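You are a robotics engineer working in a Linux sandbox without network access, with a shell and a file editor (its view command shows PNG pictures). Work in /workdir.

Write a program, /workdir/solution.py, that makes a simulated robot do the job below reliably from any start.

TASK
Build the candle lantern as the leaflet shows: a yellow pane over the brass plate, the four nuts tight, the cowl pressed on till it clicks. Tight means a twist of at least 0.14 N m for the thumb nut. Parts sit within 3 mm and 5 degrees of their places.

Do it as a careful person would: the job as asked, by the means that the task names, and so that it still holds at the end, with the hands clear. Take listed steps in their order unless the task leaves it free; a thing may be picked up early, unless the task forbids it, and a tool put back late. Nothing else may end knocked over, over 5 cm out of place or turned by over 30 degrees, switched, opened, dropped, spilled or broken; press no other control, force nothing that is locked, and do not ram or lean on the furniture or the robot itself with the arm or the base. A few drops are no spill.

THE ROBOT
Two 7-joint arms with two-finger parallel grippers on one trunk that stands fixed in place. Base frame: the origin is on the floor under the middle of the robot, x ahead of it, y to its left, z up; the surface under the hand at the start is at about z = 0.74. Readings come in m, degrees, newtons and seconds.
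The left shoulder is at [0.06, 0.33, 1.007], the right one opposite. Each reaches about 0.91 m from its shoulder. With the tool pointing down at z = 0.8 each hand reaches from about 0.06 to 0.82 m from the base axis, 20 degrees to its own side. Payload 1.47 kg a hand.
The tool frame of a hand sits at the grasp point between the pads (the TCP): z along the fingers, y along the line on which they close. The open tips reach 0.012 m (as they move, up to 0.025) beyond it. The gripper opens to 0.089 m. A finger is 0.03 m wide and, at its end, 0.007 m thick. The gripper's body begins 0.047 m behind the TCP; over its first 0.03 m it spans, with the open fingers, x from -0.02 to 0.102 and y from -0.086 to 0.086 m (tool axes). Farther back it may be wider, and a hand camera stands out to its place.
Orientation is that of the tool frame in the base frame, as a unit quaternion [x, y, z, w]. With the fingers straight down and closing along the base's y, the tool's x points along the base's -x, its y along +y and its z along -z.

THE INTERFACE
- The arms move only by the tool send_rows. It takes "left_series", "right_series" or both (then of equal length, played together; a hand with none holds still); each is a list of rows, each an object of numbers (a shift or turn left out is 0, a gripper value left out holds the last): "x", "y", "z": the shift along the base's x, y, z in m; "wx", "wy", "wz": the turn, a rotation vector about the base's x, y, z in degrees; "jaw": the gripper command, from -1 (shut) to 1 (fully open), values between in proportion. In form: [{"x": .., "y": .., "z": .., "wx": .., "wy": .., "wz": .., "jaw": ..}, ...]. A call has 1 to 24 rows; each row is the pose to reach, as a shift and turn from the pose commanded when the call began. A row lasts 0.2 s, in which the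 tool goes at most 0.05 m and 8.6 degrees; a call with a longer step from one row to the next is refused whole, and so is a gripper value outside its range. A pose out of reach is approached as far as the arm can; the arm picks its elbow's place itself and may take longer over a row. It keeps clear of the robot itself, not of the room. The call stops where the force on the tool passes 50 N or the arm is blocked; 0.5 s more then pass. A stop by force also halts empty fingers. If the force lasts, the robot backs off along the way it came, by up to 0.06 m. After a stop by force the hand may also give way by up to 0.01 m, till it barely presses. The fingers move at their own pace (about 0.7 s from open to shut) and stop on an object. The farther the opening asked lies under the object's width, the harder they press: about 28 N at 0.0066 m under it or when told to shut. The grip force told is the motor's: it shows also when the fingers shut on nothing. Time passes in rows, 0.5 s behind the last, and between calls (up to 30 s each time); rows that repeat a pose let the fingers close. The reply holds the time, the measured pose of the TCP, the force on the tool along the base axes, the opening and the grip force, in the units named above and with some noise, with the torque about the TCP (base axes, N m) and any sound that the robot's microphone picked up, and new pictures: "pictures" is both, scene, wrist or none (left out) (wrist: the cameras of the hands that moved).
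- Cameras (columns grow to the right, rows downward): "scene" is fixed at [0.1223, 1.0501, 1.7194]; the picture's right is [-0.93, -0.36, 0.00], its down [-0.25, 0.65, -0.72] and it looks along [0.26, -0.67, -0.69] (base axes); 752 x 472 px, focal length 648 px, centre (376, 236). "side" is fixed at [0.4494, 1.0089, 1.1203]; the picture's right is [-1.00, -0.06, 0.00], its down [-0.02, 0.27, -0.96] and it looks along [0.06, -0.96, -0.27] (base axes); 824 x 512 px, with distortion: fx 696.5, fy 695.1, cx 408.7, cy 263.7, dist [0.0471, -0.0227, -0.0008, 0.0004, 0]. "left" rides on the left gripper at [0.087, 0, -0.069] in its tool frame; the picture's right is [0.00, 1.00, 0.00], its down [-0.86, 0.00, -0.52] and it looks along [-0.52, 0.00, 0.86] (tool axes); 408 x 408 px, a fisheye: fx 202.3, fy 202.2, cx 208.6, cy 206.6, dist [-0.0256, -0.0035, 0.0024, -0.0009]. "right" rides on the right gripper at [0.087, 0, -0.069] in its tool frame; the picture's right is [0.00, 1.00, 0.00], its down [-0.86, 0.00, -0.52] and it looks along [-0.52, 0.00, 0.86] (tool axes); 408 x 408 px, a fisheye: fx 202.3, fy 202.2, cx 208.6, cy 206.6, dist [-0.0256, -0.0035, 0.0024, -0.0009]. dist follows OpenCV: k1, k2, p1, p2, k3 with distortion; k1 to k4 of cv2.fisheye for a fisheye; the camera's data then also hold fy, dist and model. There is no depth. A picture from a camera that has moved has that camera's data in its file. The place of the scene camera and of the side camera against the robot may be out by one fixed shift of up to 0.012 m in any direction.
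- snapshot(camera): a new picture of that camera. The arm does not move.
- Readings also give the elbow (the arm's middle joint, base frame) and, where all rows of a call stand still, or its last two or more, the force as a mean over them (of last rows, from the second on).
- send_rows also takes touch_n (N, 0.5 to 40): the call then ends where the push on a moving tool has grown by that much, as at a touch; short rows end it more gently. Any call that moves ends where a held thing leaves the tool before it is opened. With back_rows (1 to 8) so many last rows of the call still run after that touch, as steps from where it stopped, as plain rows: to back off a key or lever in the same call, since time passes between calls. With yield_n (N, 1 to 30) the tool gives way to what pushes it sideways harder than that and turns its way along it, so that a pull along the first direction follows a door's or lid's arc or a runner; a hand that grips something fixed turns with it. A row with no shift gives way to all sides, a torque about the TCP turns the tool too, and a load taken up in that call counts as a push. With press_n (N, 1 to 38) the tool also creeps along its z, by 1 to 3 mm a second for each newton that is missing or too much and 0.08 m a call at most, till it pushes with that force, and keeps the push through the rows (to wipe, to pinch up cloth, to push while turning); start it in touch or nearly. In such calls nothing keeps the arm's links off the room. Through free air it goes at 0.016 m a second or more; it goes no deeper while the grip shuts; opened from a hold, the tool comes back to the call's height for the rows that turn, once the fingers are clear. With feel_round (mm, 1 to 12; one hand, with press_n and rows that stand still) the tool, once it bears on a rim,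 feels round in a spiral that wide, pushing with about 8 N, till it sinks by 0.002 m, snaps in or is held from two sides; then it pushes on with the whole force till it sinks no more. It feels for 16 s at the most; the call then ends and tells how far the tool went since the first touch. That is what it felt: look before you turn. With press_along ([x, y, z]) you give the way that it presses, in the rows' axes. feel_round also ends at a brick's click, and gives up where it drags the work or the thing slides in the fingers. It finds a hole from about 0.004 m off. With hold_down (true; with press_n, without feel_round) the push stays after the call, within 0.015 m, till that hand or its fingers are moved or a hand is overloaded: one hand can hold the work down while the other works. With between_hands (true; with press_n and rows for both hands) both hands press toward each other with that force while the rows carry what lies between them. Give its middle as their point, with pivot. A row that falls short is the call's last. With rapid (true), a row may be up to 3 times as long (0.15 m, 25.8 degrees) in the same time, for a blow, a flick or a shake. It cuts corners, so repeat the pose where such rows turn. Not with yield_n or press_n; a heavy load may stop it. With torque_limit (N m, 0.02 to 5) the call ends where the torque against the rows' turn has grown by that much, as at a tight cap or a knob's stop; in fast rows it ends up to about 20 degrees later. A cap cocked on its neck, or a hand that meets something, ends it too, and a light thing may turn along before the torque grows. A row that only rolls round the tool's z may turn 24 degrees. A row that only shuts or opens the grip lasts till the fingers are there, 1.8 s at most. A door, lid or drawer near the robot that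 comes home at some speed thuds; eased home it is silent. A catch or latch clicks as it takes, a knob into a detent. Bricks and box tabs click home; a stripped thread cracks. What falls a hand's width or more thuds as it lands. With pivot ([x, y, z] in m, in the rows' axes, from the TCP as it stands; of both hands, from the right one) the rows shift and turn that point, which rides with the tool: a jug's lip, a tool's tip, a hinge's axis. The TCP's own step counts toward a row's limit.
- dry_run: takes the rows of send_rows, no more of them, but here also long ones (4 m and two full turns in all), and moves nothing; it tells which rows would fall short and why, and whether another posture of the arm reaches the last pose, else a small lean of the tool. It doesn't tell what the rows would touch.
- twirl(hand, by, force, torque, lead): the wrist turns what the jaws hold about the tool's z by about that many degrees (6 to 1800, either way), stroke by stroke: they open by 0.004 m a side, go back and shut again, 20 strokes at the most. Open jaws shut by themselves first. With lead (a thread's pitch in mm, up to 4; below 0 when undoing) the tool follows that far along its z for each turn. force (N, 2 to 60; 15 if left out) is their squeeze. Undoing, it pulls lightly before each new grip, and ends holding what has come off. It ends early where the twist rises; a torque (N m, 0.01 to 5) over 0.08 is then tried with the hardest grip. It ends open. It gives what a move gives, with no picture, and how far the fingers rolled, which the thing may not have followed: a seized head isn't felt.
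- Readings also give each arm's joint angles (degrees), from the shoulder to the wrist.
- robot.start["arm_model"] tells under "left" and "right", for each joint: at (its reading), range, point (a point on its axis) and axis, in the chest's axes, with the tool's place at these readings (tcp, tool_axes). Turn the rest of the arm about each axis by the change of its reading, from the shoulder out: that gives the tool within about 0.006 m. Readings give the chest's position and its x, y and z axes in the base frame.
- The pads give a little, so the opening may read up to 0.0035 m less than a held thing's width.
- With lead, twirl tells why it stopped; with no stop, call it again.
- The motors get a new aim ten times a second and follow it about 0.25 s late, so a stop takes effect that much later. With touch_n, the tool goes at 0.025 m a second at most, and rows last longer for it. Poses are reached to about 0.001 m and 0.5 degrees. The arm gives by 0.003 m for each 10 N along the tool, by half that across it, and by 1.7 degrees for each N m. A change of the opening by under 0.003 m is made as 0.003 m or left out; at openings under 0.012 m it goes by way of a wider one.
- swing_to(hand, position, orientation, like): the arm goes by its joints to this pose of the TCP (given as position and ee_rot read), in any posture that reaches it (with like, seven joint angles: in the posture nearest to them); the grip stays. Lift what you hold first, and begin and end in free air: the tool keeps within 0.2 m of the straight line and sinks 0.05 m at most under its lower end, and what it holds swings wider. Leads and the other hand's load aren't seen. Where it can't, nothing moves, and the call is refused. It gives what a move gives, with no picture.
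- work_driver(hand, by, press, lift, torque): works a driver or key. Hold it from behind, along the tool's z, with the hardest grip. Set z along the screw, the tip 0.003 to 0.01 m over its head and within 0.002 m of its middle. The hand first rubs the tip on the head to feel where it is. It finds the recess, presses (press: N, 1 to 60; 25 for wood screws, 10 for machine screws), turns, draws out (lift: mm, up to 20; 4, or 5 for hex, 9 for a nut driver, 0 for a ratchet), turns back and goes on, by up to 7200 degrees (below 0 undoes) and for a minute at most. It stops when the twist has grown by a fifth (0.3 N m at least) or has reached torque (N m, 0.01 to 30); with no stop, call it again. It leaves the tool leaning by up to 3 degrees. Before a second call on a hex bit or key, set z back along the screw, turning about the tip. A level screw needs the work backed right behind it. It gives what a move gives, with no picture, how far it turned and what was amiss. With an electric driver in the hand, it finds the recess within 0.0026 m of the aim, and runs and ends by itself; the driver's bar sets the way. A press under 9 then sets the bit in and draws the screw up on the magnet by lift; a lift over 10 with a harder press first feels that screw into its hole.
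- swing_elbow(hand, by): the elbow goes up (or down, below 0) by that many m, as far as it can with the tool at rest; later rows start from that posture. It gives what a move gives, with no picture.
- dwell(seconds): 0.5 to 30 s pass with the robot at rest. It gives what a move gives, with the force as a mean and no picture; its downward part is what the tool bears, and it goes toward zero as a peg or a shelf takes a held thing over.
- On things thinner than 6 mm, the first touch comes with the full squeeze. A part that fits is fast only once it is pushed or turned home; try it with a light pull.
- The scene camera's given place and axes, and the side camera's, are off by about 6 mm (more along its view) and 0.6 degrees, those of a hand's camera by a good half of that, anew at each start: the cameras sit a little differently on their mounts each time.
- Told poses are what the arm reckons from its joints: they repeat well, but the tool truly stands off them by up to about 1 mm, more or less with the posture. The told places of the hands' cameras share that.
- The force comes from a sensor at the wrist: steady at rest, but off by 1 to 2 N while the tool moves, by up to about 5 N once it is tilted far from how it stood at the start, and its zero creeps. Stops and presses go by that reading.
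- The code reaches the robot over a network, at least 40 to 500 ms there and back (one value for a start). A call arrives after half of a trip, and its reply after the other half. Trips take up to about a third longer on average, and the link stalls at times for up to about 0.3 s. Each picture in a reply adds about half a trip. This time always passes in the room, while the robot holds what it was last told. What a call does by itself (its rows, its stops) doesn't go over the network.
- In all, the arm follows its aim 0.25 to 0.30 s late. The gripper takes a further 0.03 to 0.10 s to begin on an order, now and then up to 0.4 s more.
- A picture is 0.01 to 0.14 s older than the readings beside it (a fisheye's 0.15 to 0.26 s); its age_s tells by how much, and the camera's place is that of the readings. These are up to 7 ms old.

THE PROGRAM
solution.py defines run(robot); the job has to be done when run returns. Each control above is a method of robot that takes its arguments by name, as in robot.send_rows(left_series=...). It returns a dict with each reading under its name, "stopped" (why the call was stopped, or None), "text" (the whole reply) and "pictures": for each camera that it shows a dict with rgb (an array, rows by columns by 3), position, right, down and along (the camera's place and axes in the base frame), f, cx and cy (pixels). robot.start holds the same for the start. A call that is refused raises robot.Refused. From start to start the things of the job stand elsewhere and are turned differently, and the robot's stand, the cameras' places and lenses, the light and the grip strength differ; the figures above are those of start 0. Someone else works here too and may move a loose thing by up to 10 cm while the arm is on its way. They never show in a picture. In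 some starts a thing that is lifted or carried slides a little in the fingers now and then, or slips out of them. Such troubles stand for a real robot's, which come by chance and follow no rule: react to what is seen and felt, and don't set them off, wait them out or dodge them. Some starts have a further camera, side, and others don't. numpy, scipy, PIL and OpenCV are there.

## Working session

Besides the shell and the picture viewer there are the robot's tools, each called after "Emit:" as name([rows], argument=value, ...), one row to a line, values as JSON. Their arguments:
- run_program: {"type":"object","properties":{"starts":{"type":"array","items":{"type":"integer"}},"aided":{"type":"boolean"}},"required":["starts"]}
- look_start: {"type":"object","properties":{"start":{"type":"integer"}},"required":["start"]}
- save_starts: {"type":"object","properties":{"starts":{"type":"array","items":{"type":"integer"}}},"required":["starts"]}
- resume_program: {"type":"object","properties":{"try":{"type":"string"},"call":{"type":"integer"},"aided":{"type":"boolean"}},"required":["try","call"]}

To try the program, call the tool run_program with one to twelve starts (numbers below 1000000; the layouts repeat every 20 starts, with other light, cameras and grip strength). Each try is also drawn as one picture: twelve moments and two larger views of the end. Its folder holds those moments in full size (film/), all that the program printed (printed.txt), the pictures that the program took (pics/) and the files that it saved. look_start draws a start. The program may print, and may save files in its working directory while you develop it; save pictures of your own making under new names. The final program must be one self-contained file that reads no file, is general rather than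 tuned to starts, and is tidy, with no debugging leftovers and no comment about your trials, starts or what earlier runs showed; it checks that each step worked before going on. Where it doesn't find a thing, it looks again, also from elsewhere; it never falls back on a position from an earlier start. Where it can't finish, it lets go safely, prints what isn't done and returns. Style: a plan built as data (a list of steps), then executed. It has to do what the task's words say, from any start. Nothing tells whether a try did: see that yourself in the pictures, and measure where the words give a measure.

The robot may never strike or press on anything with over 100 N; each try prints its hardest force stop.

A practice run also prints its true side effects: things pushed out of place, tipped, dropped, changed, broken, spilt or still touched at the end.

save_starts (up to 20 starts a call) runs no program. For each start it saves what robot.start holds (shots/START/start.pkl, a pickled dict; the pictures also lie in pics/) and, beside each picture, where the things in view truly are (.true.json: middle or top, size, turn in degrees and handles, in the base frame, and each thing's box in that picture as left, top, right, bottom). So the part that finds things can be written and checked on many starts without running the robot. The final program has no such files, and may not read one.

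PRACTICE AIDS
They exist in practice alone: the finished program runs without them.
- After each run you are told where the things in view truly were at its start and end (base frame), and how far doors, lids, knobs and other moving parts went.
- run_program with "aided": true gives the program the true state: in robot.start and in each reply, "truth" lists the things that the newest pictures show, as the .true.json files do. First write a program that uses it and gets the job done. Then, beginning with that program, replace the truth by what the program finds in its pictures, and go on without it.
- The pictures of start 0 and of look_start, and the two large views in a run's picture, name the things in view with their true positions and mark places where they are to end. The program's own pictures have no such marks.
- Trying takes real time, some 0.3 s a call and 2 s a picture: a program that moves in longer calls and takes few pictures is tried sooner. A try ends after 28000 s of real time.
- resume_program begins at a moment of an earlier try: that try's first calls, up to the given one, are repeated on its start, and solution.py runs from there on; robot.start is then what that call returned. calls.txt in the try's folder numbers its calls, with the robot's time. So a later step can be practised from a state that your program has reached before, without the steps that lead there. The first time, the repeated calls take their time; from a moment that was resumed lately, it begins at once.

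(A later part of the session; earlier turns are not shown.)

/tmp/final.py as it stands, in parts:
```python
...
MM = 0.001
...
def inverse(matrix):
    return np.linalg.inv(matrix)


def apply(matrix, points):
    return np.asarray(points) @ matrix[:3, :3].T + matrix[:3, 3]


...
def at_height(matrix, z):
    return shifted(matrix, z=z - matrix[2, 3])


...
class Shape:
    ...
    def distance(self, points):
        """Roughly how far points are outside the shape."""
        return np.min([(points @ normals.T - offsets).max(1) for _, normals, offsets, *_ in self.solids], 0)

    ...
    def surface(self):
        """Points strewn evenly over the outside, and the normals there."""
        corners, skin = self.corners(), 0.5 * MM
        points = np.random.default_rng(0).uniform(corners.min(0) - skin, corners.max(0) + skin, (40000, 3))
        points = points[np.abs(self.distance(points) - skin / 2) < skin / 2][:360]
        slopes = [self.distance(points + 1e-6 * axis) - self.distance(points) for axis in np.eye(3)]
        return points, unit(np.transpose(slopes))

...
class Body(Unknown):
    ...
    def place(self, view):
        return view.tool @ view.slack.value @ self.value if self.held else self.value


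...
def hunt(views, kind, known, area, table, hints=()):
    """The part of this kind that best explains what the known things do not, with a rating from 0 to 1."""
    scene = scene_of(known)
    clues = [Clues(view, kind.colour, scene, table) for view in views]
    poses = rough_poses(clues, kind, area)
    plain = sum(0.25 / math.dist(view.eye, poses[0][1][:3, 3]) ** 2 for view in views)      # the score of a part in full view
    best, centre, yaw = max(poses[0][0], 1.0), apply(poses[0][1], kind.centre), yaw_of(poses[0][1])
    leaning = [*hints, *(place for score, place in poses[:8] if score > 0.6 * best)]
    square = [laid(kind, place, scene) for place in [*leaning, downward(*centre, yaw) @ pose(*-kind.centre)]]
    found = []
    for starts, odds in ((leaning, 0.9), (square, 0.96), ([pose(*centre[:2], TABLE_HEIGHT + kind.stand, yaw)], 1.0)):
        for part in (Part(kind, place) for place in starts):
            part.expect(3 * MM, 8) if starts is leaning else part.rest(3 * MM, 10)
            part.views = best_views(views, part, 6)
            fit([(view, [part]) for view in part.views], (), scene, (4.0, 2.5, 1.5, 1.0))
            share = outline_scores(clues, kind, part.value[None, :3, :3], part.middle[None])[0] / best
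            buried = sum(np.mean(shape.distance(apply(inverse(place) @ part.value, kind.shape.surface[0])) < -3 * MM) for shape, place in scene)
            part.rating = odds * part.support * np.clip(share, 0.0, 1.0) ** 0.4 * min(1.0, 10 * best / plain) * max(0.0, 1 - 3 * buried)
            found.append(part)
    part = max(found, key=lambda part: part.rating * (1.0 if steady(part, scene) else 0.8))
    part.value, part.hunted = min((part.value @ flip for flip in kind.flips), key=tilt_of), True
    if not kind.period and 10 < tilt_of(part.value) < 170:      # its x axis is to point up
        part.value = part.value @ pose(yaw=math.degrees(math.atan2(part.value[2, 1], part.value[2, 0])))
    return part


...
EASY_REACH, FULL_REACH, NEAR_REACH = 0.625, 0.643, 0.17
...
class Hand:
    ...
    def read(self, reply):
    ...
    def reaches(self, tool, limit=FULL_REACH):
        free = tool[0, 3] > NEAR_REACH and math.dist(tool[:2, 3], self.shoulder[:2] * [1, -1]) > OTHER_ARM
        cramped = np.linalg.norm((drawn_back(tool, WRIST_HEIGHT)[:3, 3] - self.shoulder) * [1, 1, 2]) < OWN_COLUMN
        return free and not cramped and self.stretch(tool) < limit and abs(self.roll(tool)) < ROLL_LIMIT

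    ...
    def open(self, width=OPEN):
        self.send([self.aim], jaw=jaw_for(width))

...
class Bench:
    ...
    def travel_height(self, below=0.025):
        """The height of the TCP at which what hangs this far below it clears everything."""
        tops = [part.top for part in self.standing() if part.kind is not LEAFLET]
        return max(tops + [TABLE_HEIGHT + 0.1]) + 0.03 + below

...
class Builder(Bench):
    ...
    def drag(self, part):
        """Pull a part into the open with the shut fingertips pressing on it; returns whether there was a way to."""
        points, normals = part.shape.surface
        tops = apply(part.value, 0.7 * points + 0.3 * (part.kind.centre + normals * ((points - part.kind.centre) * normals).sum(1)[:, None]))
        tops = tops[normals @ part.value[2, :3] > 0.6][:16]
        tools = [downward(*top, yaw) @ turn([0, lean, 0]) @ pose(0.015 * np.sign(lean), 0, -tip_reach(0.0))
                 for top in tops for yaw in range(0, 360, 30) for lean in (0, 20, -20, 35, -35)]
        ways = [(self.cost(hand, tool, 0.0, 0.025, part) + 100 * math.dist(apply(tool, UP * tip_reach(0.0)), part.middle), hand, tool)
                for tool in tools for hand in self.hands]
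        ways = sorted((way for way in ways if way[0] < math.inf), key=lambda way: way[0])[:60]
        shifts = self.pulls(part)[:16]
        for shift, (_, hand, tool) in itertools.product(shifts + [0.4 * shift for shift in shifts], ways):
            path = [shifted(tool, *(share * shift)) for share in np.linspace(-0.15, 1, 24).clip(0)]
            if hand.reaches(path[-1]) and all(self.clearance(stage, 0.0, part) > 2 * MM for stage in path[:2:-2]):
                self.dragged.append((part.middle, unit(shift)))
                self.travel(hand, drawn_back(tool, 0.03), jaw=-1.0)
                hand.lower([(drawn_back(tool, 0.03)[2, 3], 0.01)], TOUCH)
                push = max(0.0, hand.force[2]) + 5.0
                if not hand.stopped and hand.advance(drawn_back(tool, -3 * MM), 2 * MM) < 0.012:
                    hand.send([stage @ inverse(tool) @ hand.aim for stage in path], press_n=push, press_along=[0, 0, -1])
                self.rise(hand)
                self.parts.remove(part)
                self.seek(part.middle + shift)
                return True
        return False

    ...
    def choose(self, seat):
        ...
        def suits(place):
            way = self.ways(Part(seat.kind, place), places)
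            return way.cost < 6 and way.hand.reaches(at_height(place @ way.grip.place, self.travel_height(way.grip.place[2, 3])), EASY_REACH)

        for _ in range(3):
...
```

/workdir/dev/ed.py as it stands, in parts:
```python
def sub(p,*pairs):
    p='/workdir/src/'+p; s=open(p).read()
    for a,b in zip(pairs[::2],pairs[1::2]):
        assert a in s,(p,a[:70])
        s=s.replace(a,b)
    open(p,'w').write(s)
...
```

```bash
cd /workdir; cat src/d_vision.py
```

```text
# ---------------------------------------------------------------------------
# Pictures of the hand cameras, and fitting shapes to their edges
# ---------------------------------------------------------------------------

COLOURS = np.array([[205, 165, 115], [100, 68, 50], [165, 125, 30], [205, 200, 190], [185, 45, 40],
                    [190, 100, 55], [50, 52, 55], [200, 150, 22], [45, 115, 120], [35, 22, 12],
                    [185, 160, 110], [205, 175, 70], [150, 146, 140], [225, 222, 215], [40, 38, 36]], float)
TONES = {   # the ranges of hue, saturation and brightness that a material shows
    TABLE: ((27, 38), (0.28, 0.56), (0.42, 1.1)), WOOD: ((10, 28.5), (0.18, 0.85), (0.1, 0.6)),
    BRASS: ((35.5, 66), (0.5, 1.1), (0.35, 2)), YELLOW: ((33, 50), (0.56, 1.1), (0.35, 2)),
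    COPPER: ((14, 27), (0.58, 1.1), (0.46, 2)), WAX: ((-15, 13), (0.48, 1.1), (0.25, 2)),
    TEAL: ((55, 200), (0.09, 1.1), (0.2, 0.8)), GREY: ((-90, 270), (-1, 0.27), (0.33, 2)),
    BLACK: ((-90, 270), (-1, 0.36), (-1, 0.36)), PAPER: ((-90, 270), (-1, 0.2), (0.55, 2))}
GLARES = {BRASS: [((45, 80), (0.22, 1.1), (0.85, 2))]}      # and those where it mirrors a lamp
TONE_BLUR = (3.0, 0.06, 0.06)
TABLE_AREA = ((0.2, -0.52), (0.82, 0.62))
FIELD_OF_VIEW, CLIPPED = 63.0, 248
POINT_NOISE, EDGE_NOISE = 0.35, 0.2     # pixels: of each point, and shared by the points of one edge


class Unknown:
    """A pose to be estimated, with what is known about it beforehand."""

    def __init__(self, value, shift, angle):
        self.value = value.copy()
        self.expect(shift, angle)

    def expect(self, shift, angle, axes=np.eye(4)):
        """Take the present value as the prior, with spreads (m, degrees) along axes given in its own frame."""
        spread = np.r_[np.broadcast_to(shift, 3), np.radians(np.broadcast_to(angle, 3))]
        axes = np.kron(np.eye(2), axes[:3, :3])
        self.prior, self.weight = self.value.copy(), axes @ np.diag(spread ** -2.0) @ axes.T


class Body(Unknown):
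    """A shape that rests in the base frame or, if held, in the tool frame."""

    def __init__(self, shape, value, shift, angle, held=False):
        super().__init__(value, shift, angle)
        self.shape, self.held = shape, held
        self.support = 0.0      # the share of its edges that the last fit found in the pictures
        self.count = 0  # dev

    def place(self, view):
        return view.tool @ view.slack.value @ self.value if self.held else self.value


class View:
    """One picture of a hand camera, with the tool's pose and the camera's mount on it."""

    def __init__(self, picture, tool, mount, gap, load=()):
        self.rgb = np.array(picture["rgb"], np.float32)
        self.tool, self.mount, self.gap, self.load, self.tones = tool, mount, gap, list(load), {}
        self.slack = Unknown(np.eye(4), 0.4 * MM, 0.08)
        self.focal = np.array([picture["f"], picture.get("fy", picture["f"])])
        self.centre = np.array([picture["cx"], picture["cy"]])
        self.angles = np.linspace(0, 1.6, 3201)
        self.radii = self.angles * (1 + sum(k * self.angles ** (2 * i + 2) for i, k in enumerate(picture["dist"])))
        spots = self.table_pixels()
        self.sound = 1.0 - self.unclip(spots).astype(np.float32)       # 0 where the colour is only a guess
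        self.bloom = 0.8 if self.sound.all() else 1.4       # pixels by which an edge may show beside its place
        self.rgb *= self.balance(spots)

    def table_pixels(self):
        """The rows and columns of some pixels that look towards the table."""
        pixels = np.mgrid[8:self.rgb.shape[1]:6, 8:self.rgb.shape[0]:6].reshape(2, -1).T
        rays = self.rays(pixels)
        spots = self.eye + rays * ((TABLE_HEIGHT - self.eye[2]) / np.minimum(rays[:, 2], -1e-3))[:, None]
        towards = self.inside(pixels) & np.all((spots[:, :2] > TABLE_AREA[0]) & (spots[:, :2] < TABLE_AREA[1]), 1)
        return tuple(pixels[towards].T[::-1])

    def unclip(self, spots):
        """If the table is overexposed, tell its green from its blue and its red from its green; returns where green is made up."""
        known, filled = self.rgb[..., 2] < CLIPPED - 8, []
        for channel in (1, 0):
            light = self.rgb[..., channel]
            cut = known & (light > CLIPPED)
            filled.append(cut & (cut[spots].sum() > 0.2 * len(spots[0])))
            guess = self.rgb[..., channel + 1] * COLOURS[TABLE, channel] / COLOURS[TABLE, channel + 1]
            light[:] = np.maximum(light, guess * filled[-1])
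            known &= filled[-1] | ~cut
        return filled[0]

    def balance(self, spots):
        """The gain for each colour that gives the table its usual colour."""
        red, green, blue = (self.rgb[spots] + 1.0).T
        wood = (abs(green / red - 0.8) < 0.11) & (abs(blue / red - 0.54) < 0.2) & (red > 90)
        if wood.sum() < 30:
            return 1.0
        wood &= red >= np.median(red[wood])
        return COLOURS[TABLE] / np.median(np.c_[red, green, blue][wood], 0)

    @property
    def camera(self):
        return self.tool @ self.slack.value @ self.mount.value

    @property
    def eye(self):
        return self.camera[:3, 3]

    def project(self, points):
        local = apply(inverse(self.camera), points)
        sideways = np.maximum(np.hypot(local[..., 0], local[..., 1]), 1e-9)
        radius = np.interp(np.arctan2(sideways, local[..., 2]), self.angles, self.radii)
        return self.centre + self.focal * local[..., :2] * (radius / sideways)[..., None]

    def rays(self, pixels):
        flat = (pixels - self.centre) / self.focal
        radius = np.maximum(np.linalg.norm(flat, axis=-1, keepdims=True), 1e-9)
        angle = np.interp(radius, self.radii, self.angles)
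        return np.concatenate([flat / radius * np.sin(angle), np.cos(angle)], -1) @ self.camera[:3, :3].T

    def inside(self, pixels, margin=5):
        size = np.array(self.rgb.shape[1::-1])
        limit = np.interp(math.radians(FIELD_OF_VIEW), self.angles, self.radii)
        return (np.all((pixels > margin) & (pixels < size - 1 - margin), -1)
                & (np.linalg.norm((pixels - self.centre) / self.focal, axis=-1) < limit))

    def colours(self, pixels, image=None, order=cv2.INTER_CUBIC):
        """The picture's values at pixels, an array of rows by columns by 2."""
        image = self.rgb if image is None else image
        return cv2.remap(image, np.ascontiguousarray(pixels, np.float32), None, order)

    def tone(self, material):
        """A picture of how well each pixel's colour suits the material, from 0 to 1."""
        if material not in self.tones:
            hsv = cv2.cvtColor(np.maximum(self.rgb, 1.0) / 255, cv2.COLOR_RGB2HSV)
            hsv[..., 0] = wrap(hsv[..., 0] - 90) + 90
            ranges = map(np.transpose, [TONES[material], *GLARES.get(material, [])])
            margin = np.max([(np.minimum(hsv - low, high - hsv) / TONE_BLUR).min(2) for low, high in ranges], 0)
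            self.tones[material] = np.clip(0.5 + margin, 0, 1).astype(np.float32)
        return self.tones[material]

    def clear(self):
        """A picture that is 1 where the camera looks past the gripper and its load."""
        height, width = self.rgb.shape[:2]
        pixels = np.mgrid[1.5:width:4, 1.5:height:4].T
        depth = cast([self.gripper(), *self.load], self.eye, self.rays(pixels.reshape(-1, 2)))[0]
        free = self.inside(pixels) & np.isinf(depth).reshape(pixels.shape[:2])
        return cv2.resize(free.astype(np.float32), (width, height))

    def gripper(self):
        return gripper_shape(self.gap), self.tool @ self.slack.value


class Edges:
    """The edge points of one body that one view shows, with the step in colour expected there."""

    def __init__(self, view, body, scene):
        self.view, self.body = view, body
        place, eye = body.place(view), view.eye
        step = 2.0 * math.dist(eye, apply(place, body.shape.corners().mean(0))) / view.focal[0]
        self.points, self.directions, labels = body.shape.edge_points(apply(inverse(place), eye), step)
        world, pixels, normals = self.locate()
        distance = np.linalg.norm(world - eye, axis=1)
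        seen = view.inside(pixels) & (cast(scene, eye, (world - eye) / distance[:, None])[0] > distance - 1.2 * MM)
        probes = pixels[seen, None] + np.array([-2.2, -0.5, 0.5, 2.2])[:, None] * normals[seen, None]
        _, material, face = cast(scene, eye, view.rays(probes.reshape(-1, 2)))
        material, face = material.reshape(-1, 4), (face + 200 * material).reshape(-1, 4)
        plain = (material[:, 0] == material[:, 1]) & (material[:, 2] == material[:, 3])
        border = material[:, 1] != material[:, 2]
        crease = (face[:, 0] == face[:, 1]) & (face[:, 2] == face[:, 3]) & (face[:, 1] != face[:, 2])
        keep = plain & (border | crease) & (material != ROBOT).all(1)
        self.points, self.directions = self.points[seen][keep], self.directions[seen][keep]
        self.border = border[keep]
        labels = labels[seen][keep]
        self.weight = 1.0 / (POINT_NOISE ** 2 + EDGE_NOISE ** 2 * np.bincount(labels)[labels])
        self.materials = material[keep, 1:3]

    def locate(self):
        place = self.body.place(self.view)
        world = apply(place, self.points)
        pixels = self.view.project(world)
        along = unit(self.view.project(world + 1e-4 * self.directions @ place[:3, :3].T) - pixels)
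        return world, pixels, np.c_[-along[:, 1], along[:, 0]]

    def strengths(self, pixels, normals, offsets):
        """How much the picture looks like the expected edge at these offsets (px) across it."""
        line = pixels[:, None] + offsets[:, None] * normals[:, None]
        rise = self.view.colours(line + 0.6 * normals[:, None]) - self.view.colours(line - 0.6 * normals[:, None])
        size = np.linalg.norm(rise, axis=2)
        before, after = (np.where((material == TABLE)[:, None, None], self.view.colours(line + side * normals[:, None]),
                                  COLOURS[material][:, None]) for material, side in zip(self.materials.T, (-2.0, 2.0)))
        agreeing = (rise * unit(after - before)).sum(2)
        return np.where(self.border[:, None], 0.7 * np.maximum(agreeing, 0.0) + 0.3 * size, size)

    def measure(self, reach):
        """Look up to reach pixels across each edge point for the edge in the picture."""
        _, pixels, self.normals = self.locate()
        offsets = np.arange(-reach - 0.5, reach + 0.51, 0.5)
        strength = self.strengths(pixels, self.normals, offsets)
        inner = strength[:, 1:-1]
        peaks = (inner >= strength[:, :-2]) & (inner > strength[:, 2:])
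        rating = peaks * inner * np.exp(-0.5 * (offsets[1:-1] / reach) ** 2)
        best, rows = rating.argmax(1) + 1, np.arange(len(pixels))
        before, peak, after = (strength[rows, best + i] for i in (-1, 0, 1))
        fine = np.clip(0.5 * (after - before) / np.maximum(2 * peak - before - after, 1e-6), -0.5, 0.5)
        self.found = pixels + (offsets[best] + 0.5 * fine)[:, None] * self.normals
        clarity = np.clip((peak - 5.0) / 25.0, 0.0, 1.0) * (rating.max(1) > 0)
        self.trust = clarity * np.where(self.border, 1.0, 0.3)

    def linearise(self):
        """The misfits (px), and how they change with a step of the body, the tool and the mount."""
        view = self.view
        world = apply(self.body.place(view), self.points)
        pixels = view.project(world)
        misfit = ((self.found - pixels) * self.normals).sum(1)
        slope = np.stack([((view.project(world + 1e-5 * axis) - pixels) * self.normals).sum(1) * 1e5
                          for axis in np.eye(3)], 1)

        def through(frame):
            local = slope @ frame[:3, :3]
            return np.c_[local, np.cross(apply(inverse(frame), world), local)]

        terms = [(self.body, through(self.body.place(view))), (view.mount, -through(view.camera))]
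        if not self.body.held:
            terms.append((view.slack, -through(view.tool @ view.slack.value)))
        return misfit, terms


def edges_of(view, bodies, others=()):
    scene = [(body.shape, body.place(view)) for body in bodies] + list(others) + [view.gripper()]
    return [edges for edges in (Edges(view, body, scene) for body in bodies) if len(edges.points)]


def likeness(view, body, others):
    """The body's edges that the picture shows just where they would be, less those that it does not."""
    edges = Edges(view, body, [(body.shape, body.place(view)), view.gripper(), *others])
    if not len(edges.points):
        return 0.0
    _, pixels, normals = edges.locate()
    strength = edges.strengths(pixels, normals, np.array([-0.7, 0.0, 0.7])).max(1)
    return float(edges.weight @ (np.clip((strength - 3.0) / 20.0, 0.0, 1.0) - 0.4)) * EDGE_NOISE ** 2


def fit(sights, extra=(), others=(), reaches=(4.0, 2.5, 1.5, 1.0)):
    """Move the bodies of sights, a list of (view, bodies), and the extra unknowns to fit the pictures."""
    bodies = list(dict.fromkeys(body for _, seen in sights for body in seen))
    unknowns = bodies + list(extra)
    slot = {unknown: slice(6 * i, 6 * i + 6) for i, unknown in enumerate(unknowns)}
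    for reach in reaches:
        groups = [edges for view, seen in sights for edges in edges_of(view, seen, others)]
        for edges in groups:
            edges.measure(reach)
        for scale in (0.7 * reach, 0.45 * reach, 0.35 * reach):
            matrix, pull = np.zeros((6 * len(unknowns),) * 2), np.zeros(6 * len(unknowns))
            for unknown, where in slot.items():
                matrix[where, where] = unknown.weight
                pull[where] = -unknown.weight @ offset_from(unknown.prior, unknown.value)
            for edges in groups:
                misfit, terms = edges.linearise()
                weight = edges.weight * edges.trust / (1 + (misfit / scale) ** 2)
                terms = [(slot[unknown], jacobian) for unknown, jacobian in terms if unknown in slot]
                for where, jacobian in terms:
                    pull[where] += jacobian.T @ (weight * misfit)
                    for where_too, jacobian_too in terms:
                        matrix[where, where_too] += jacobian.T @ (weight[:, None] * jacobian_too)
            step = np.linalg.solve(matrix, pull)
            for unknown, where in slot.items():
                unknown.value = nudged(unknown.value, step[where])
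    for body in bodies:
        found = [((np.abs(edges.linearise()[0]) < edges.view.bloom) & (edges.trust > 0.15))[edges.border]
                 for edges in groups if edges.body is body]
        found = np.concatenate(found + [np.zeros(0)])
        body.support = float(found.sum() / max(len(found), 1))
        body.count = len(found)  # dev
```

```bash
cd /workdir; python - <<'E'
exec(open('dev/ed.py').read())
sub('e_hunt.py',
"            buried = sum(np.mean(shape.distance(apply(inverse(place) @ part.value, kind.shape.surface[0])) < -3 * MM) for shape, place in scene)\n",
"            skin = apply(part.value, kind.shape.surface[0])\n            buried = sum(np.mean(shape.distance(apply(inverse(place), skin)) < -3 * MM) for shape, place in scene)\n")
sub('h_builder.py',
"        tops = apply(part.value, 0.7 * points + 0.3 * (part.kind.centre + normals * ((points - part.kind.centre) * normals).sum(1)[:, None]))\n        tops = tops[normals @ part.value[2, :3] > 0.6][:16]\n",
"        middles = part.kind.centre + normals * ((points - part.kind.centre) * normals).sum(1)[:, None]      # of their faces\n        tops = apply(part.value, 0.7 * points + 0.3 * middles)[normals @ part.value[2, :3] > 0.6][:16]\n",
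"            return way.cost < 6 and way.hand.reaches(at_height(place @ way.grip.place, self.travel_height(way.grip.place[2, 3])), EASY_REACH)\n",
"            if way.cost >= 6:\n                return False\n            return way.hand.reaches(at_height(place @ way.grip.place, self.travel_height(way.grip.place[2, 3])), EASY_REACH)\n")
E
python dev/final.py; grep -nE "dbg|STATE|# dev|keep\(|open\(|pickle|truth|print\(" solution.py | grep -v "hand.open\|giver.open\|def open"; cp solution.py dev/final_v2.py; rm -rf dev/src_v2; cp -r src dev/src_v2; grep -n "#" solution.py | grep -v "# ---" | cut -c1-170
```

```text
2215 lines 114325 bytes; longest 139 over140 0 over120 56
2160:                print(f"Trouble in step '{step.name}': {new}.")
2213:        print(f"Stopped, as {trouble}. Not done: " + "; ".join(step.name for step in plan))
20:# Poses: 4 x 4 matrices, lengths in metres, angles in degrees
116:# Shapes: convex solids (for hiding and clearance) and the edges that a camera sees
253:# The kit and the gripper
372:    width: float            # between the pads
373:    room: float = 16 * MM   # how much wider the fingers open to pass the part
374:    doubt: float = 0.0      # counts against it when a grip is chosen
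408:    level: float            # the height at which its section tells it best
409:    period: float           # the turn about the upright after which it is the same again; 0 if it is round
411:    width: float = 0.0      # between the pads
412:    tips: float = 0.0       # the fingertips' height above its foot
415:    stand: float = 0.0      # the height of its foot in its rack
416:    waist: float = 0.0      # the height that parts the fingers of two hands when one gives it to the other
417:    odd_grips: list = ()    # for when it lies on its side or upside down
418:    flip_axis: tuple = ()   # half a turn about this axis leaves it the same
419:    parallax: float = 0.0   # what the camera's slanted view puts its aim out by, along the tool's x
442:            x, _, z = local[np.abs(local[:, 1]) > width / 2 - 0.2 * MM].T       # what the pads can touch
481:# Pictures of the hand cameras, and fitting shapes to their edges
487:TONES = {   # the ranges of hue, saturation and brightness that a material shows
493:GLARES = {BRASS: [((45, 80), (0.22, 1.1), (0.85, 2))]}      # and those where it mirrors a lamp
497:POINT_NOISE, EDGE_NOISE = 0.35, 0.2     # pixels: of each point, and shared by the points of one edge
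520:        self.support = 0.0      # the share of its edges that the last fit found in the pictures
538:        self.sound = 1.0 - self.unclip(spots).astype(np.float32)       # 0 where the colour is only a guess
539:        self.bloom = 0.8 if self.sound.all() else 1.4       # pixels by which an edge may show beside its place
748:# Finding parts anywhere on the table
754:LIKELY, SURE = 0.2, 0.55     # agreement of a fitted part with the pictures
761:        self.views = []         # the pictures in which it was last found
762:        self.grasp = None       # its pose in the tool frame as it was picked up
763:        self.seat = None        # its pose in the base's frame, once it is on the lantern
764:        self.fast = False       # screwed tight or clicked home
765:        self.hunted = False     # found again after it was lost, so it may be either way up
770:        self.weight[5, 5] += 0.0 if self.kind.period else 1e8      # the turn of a round part does not show
895:    if part.kind is POST and not part.astray:       # it may stand in its rack or beside it
958:# Finding a part that has fallen, whichever way it lies
1046:    plain = sum(0.25 / math.dist(view.eye, poses[0][1][:3, 3]) ** 2 for view in views)      # the score of a part in full view
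1063:    if not kind.period and 10 < tilt_of(part.value) < 170:      # its x axis is to point up
1081:# A hand: its moves, its fingers and its camera
1087:OTHER_ARM = 0.27        # how near a hand can come to the other arm's shoulder, seen from above
1088:OWN_COLUMN = 0.215      # how near the wrist can come to its own shoulder, on a level with it, unless the elbow swings out
1120:        self.held, self.span, self.heard = None, 0.0, ""       # span is the width of what it holds
1290:# The bench: what is where, moving over it, and looking
1311:        self.field = None       # an outline round the kit as it was laid out
1325:    # Moving
1390:    # Looking
1557:# Handling the parts
1560:MEETING = np.array([0.43, -0.1, 0.98])      # where one hand gives a part to the other
1561:STROKE = 150.0          # how far the wrist rolls to either side of its middle
1563:TWIST = 0.145           # N m: a nut that holds this much at rest is tight
1564:HOLD = 7.0              # N: the push that keeps the lantern from turning with a nut
1583:    entry: float            # the height of its foot where it first meets the lantern
1584:    host: Kind = BASE       # the sort of part that takes it
1585:    proud: float = 0.0      # how far above its place it comes to rest if it is only set on
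1586:    push: float = 0.0       # the force that clicks it home from there
1604:        self.barred = []    # a hand and a pose, for each grip that has failed
1605:        self.dragged = []   # where a part lay and which way it was pulled, for each pull
1607:    # Choosing
1653:    # Picking up and putting down
1677:        flat = part.kind in PANES and grip.width < 5 * MM       # the camera will see it edge on
1741:        if hand.span < 4 * MM:      # a pane on its edge is steadied till the fingers are off it
1775:    # Putting a fallen part back on its feet
1835:        middles = part.kind.centre + normals * ((points - part.kind.centre) * normals).sum(1)[:, None]      # of their faces
1874:    # Fitting a part to the lantern
1887:        beside = np.pad(scores, 2, "edge")      # the ends of a part make a sharp peak, its sides do not
1932:        edge = -math.inf        # the greatest height at which the hand has been stopped
1962:        for twist in (12.0, 0.0, 2.0, -2.0):        # turned askew, it tells the height of the plate
2044:        with contextlib.suppress(Lost):         # the pictures will tell whether it is the nut that has moved, or the lantern
2058:            hand.send([shifted(hand.aim, z=5 * MM)] * 2)        # after a push the hand would sink onto the frame
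2125:    # Getting over a trouble
2166:# The plan
```

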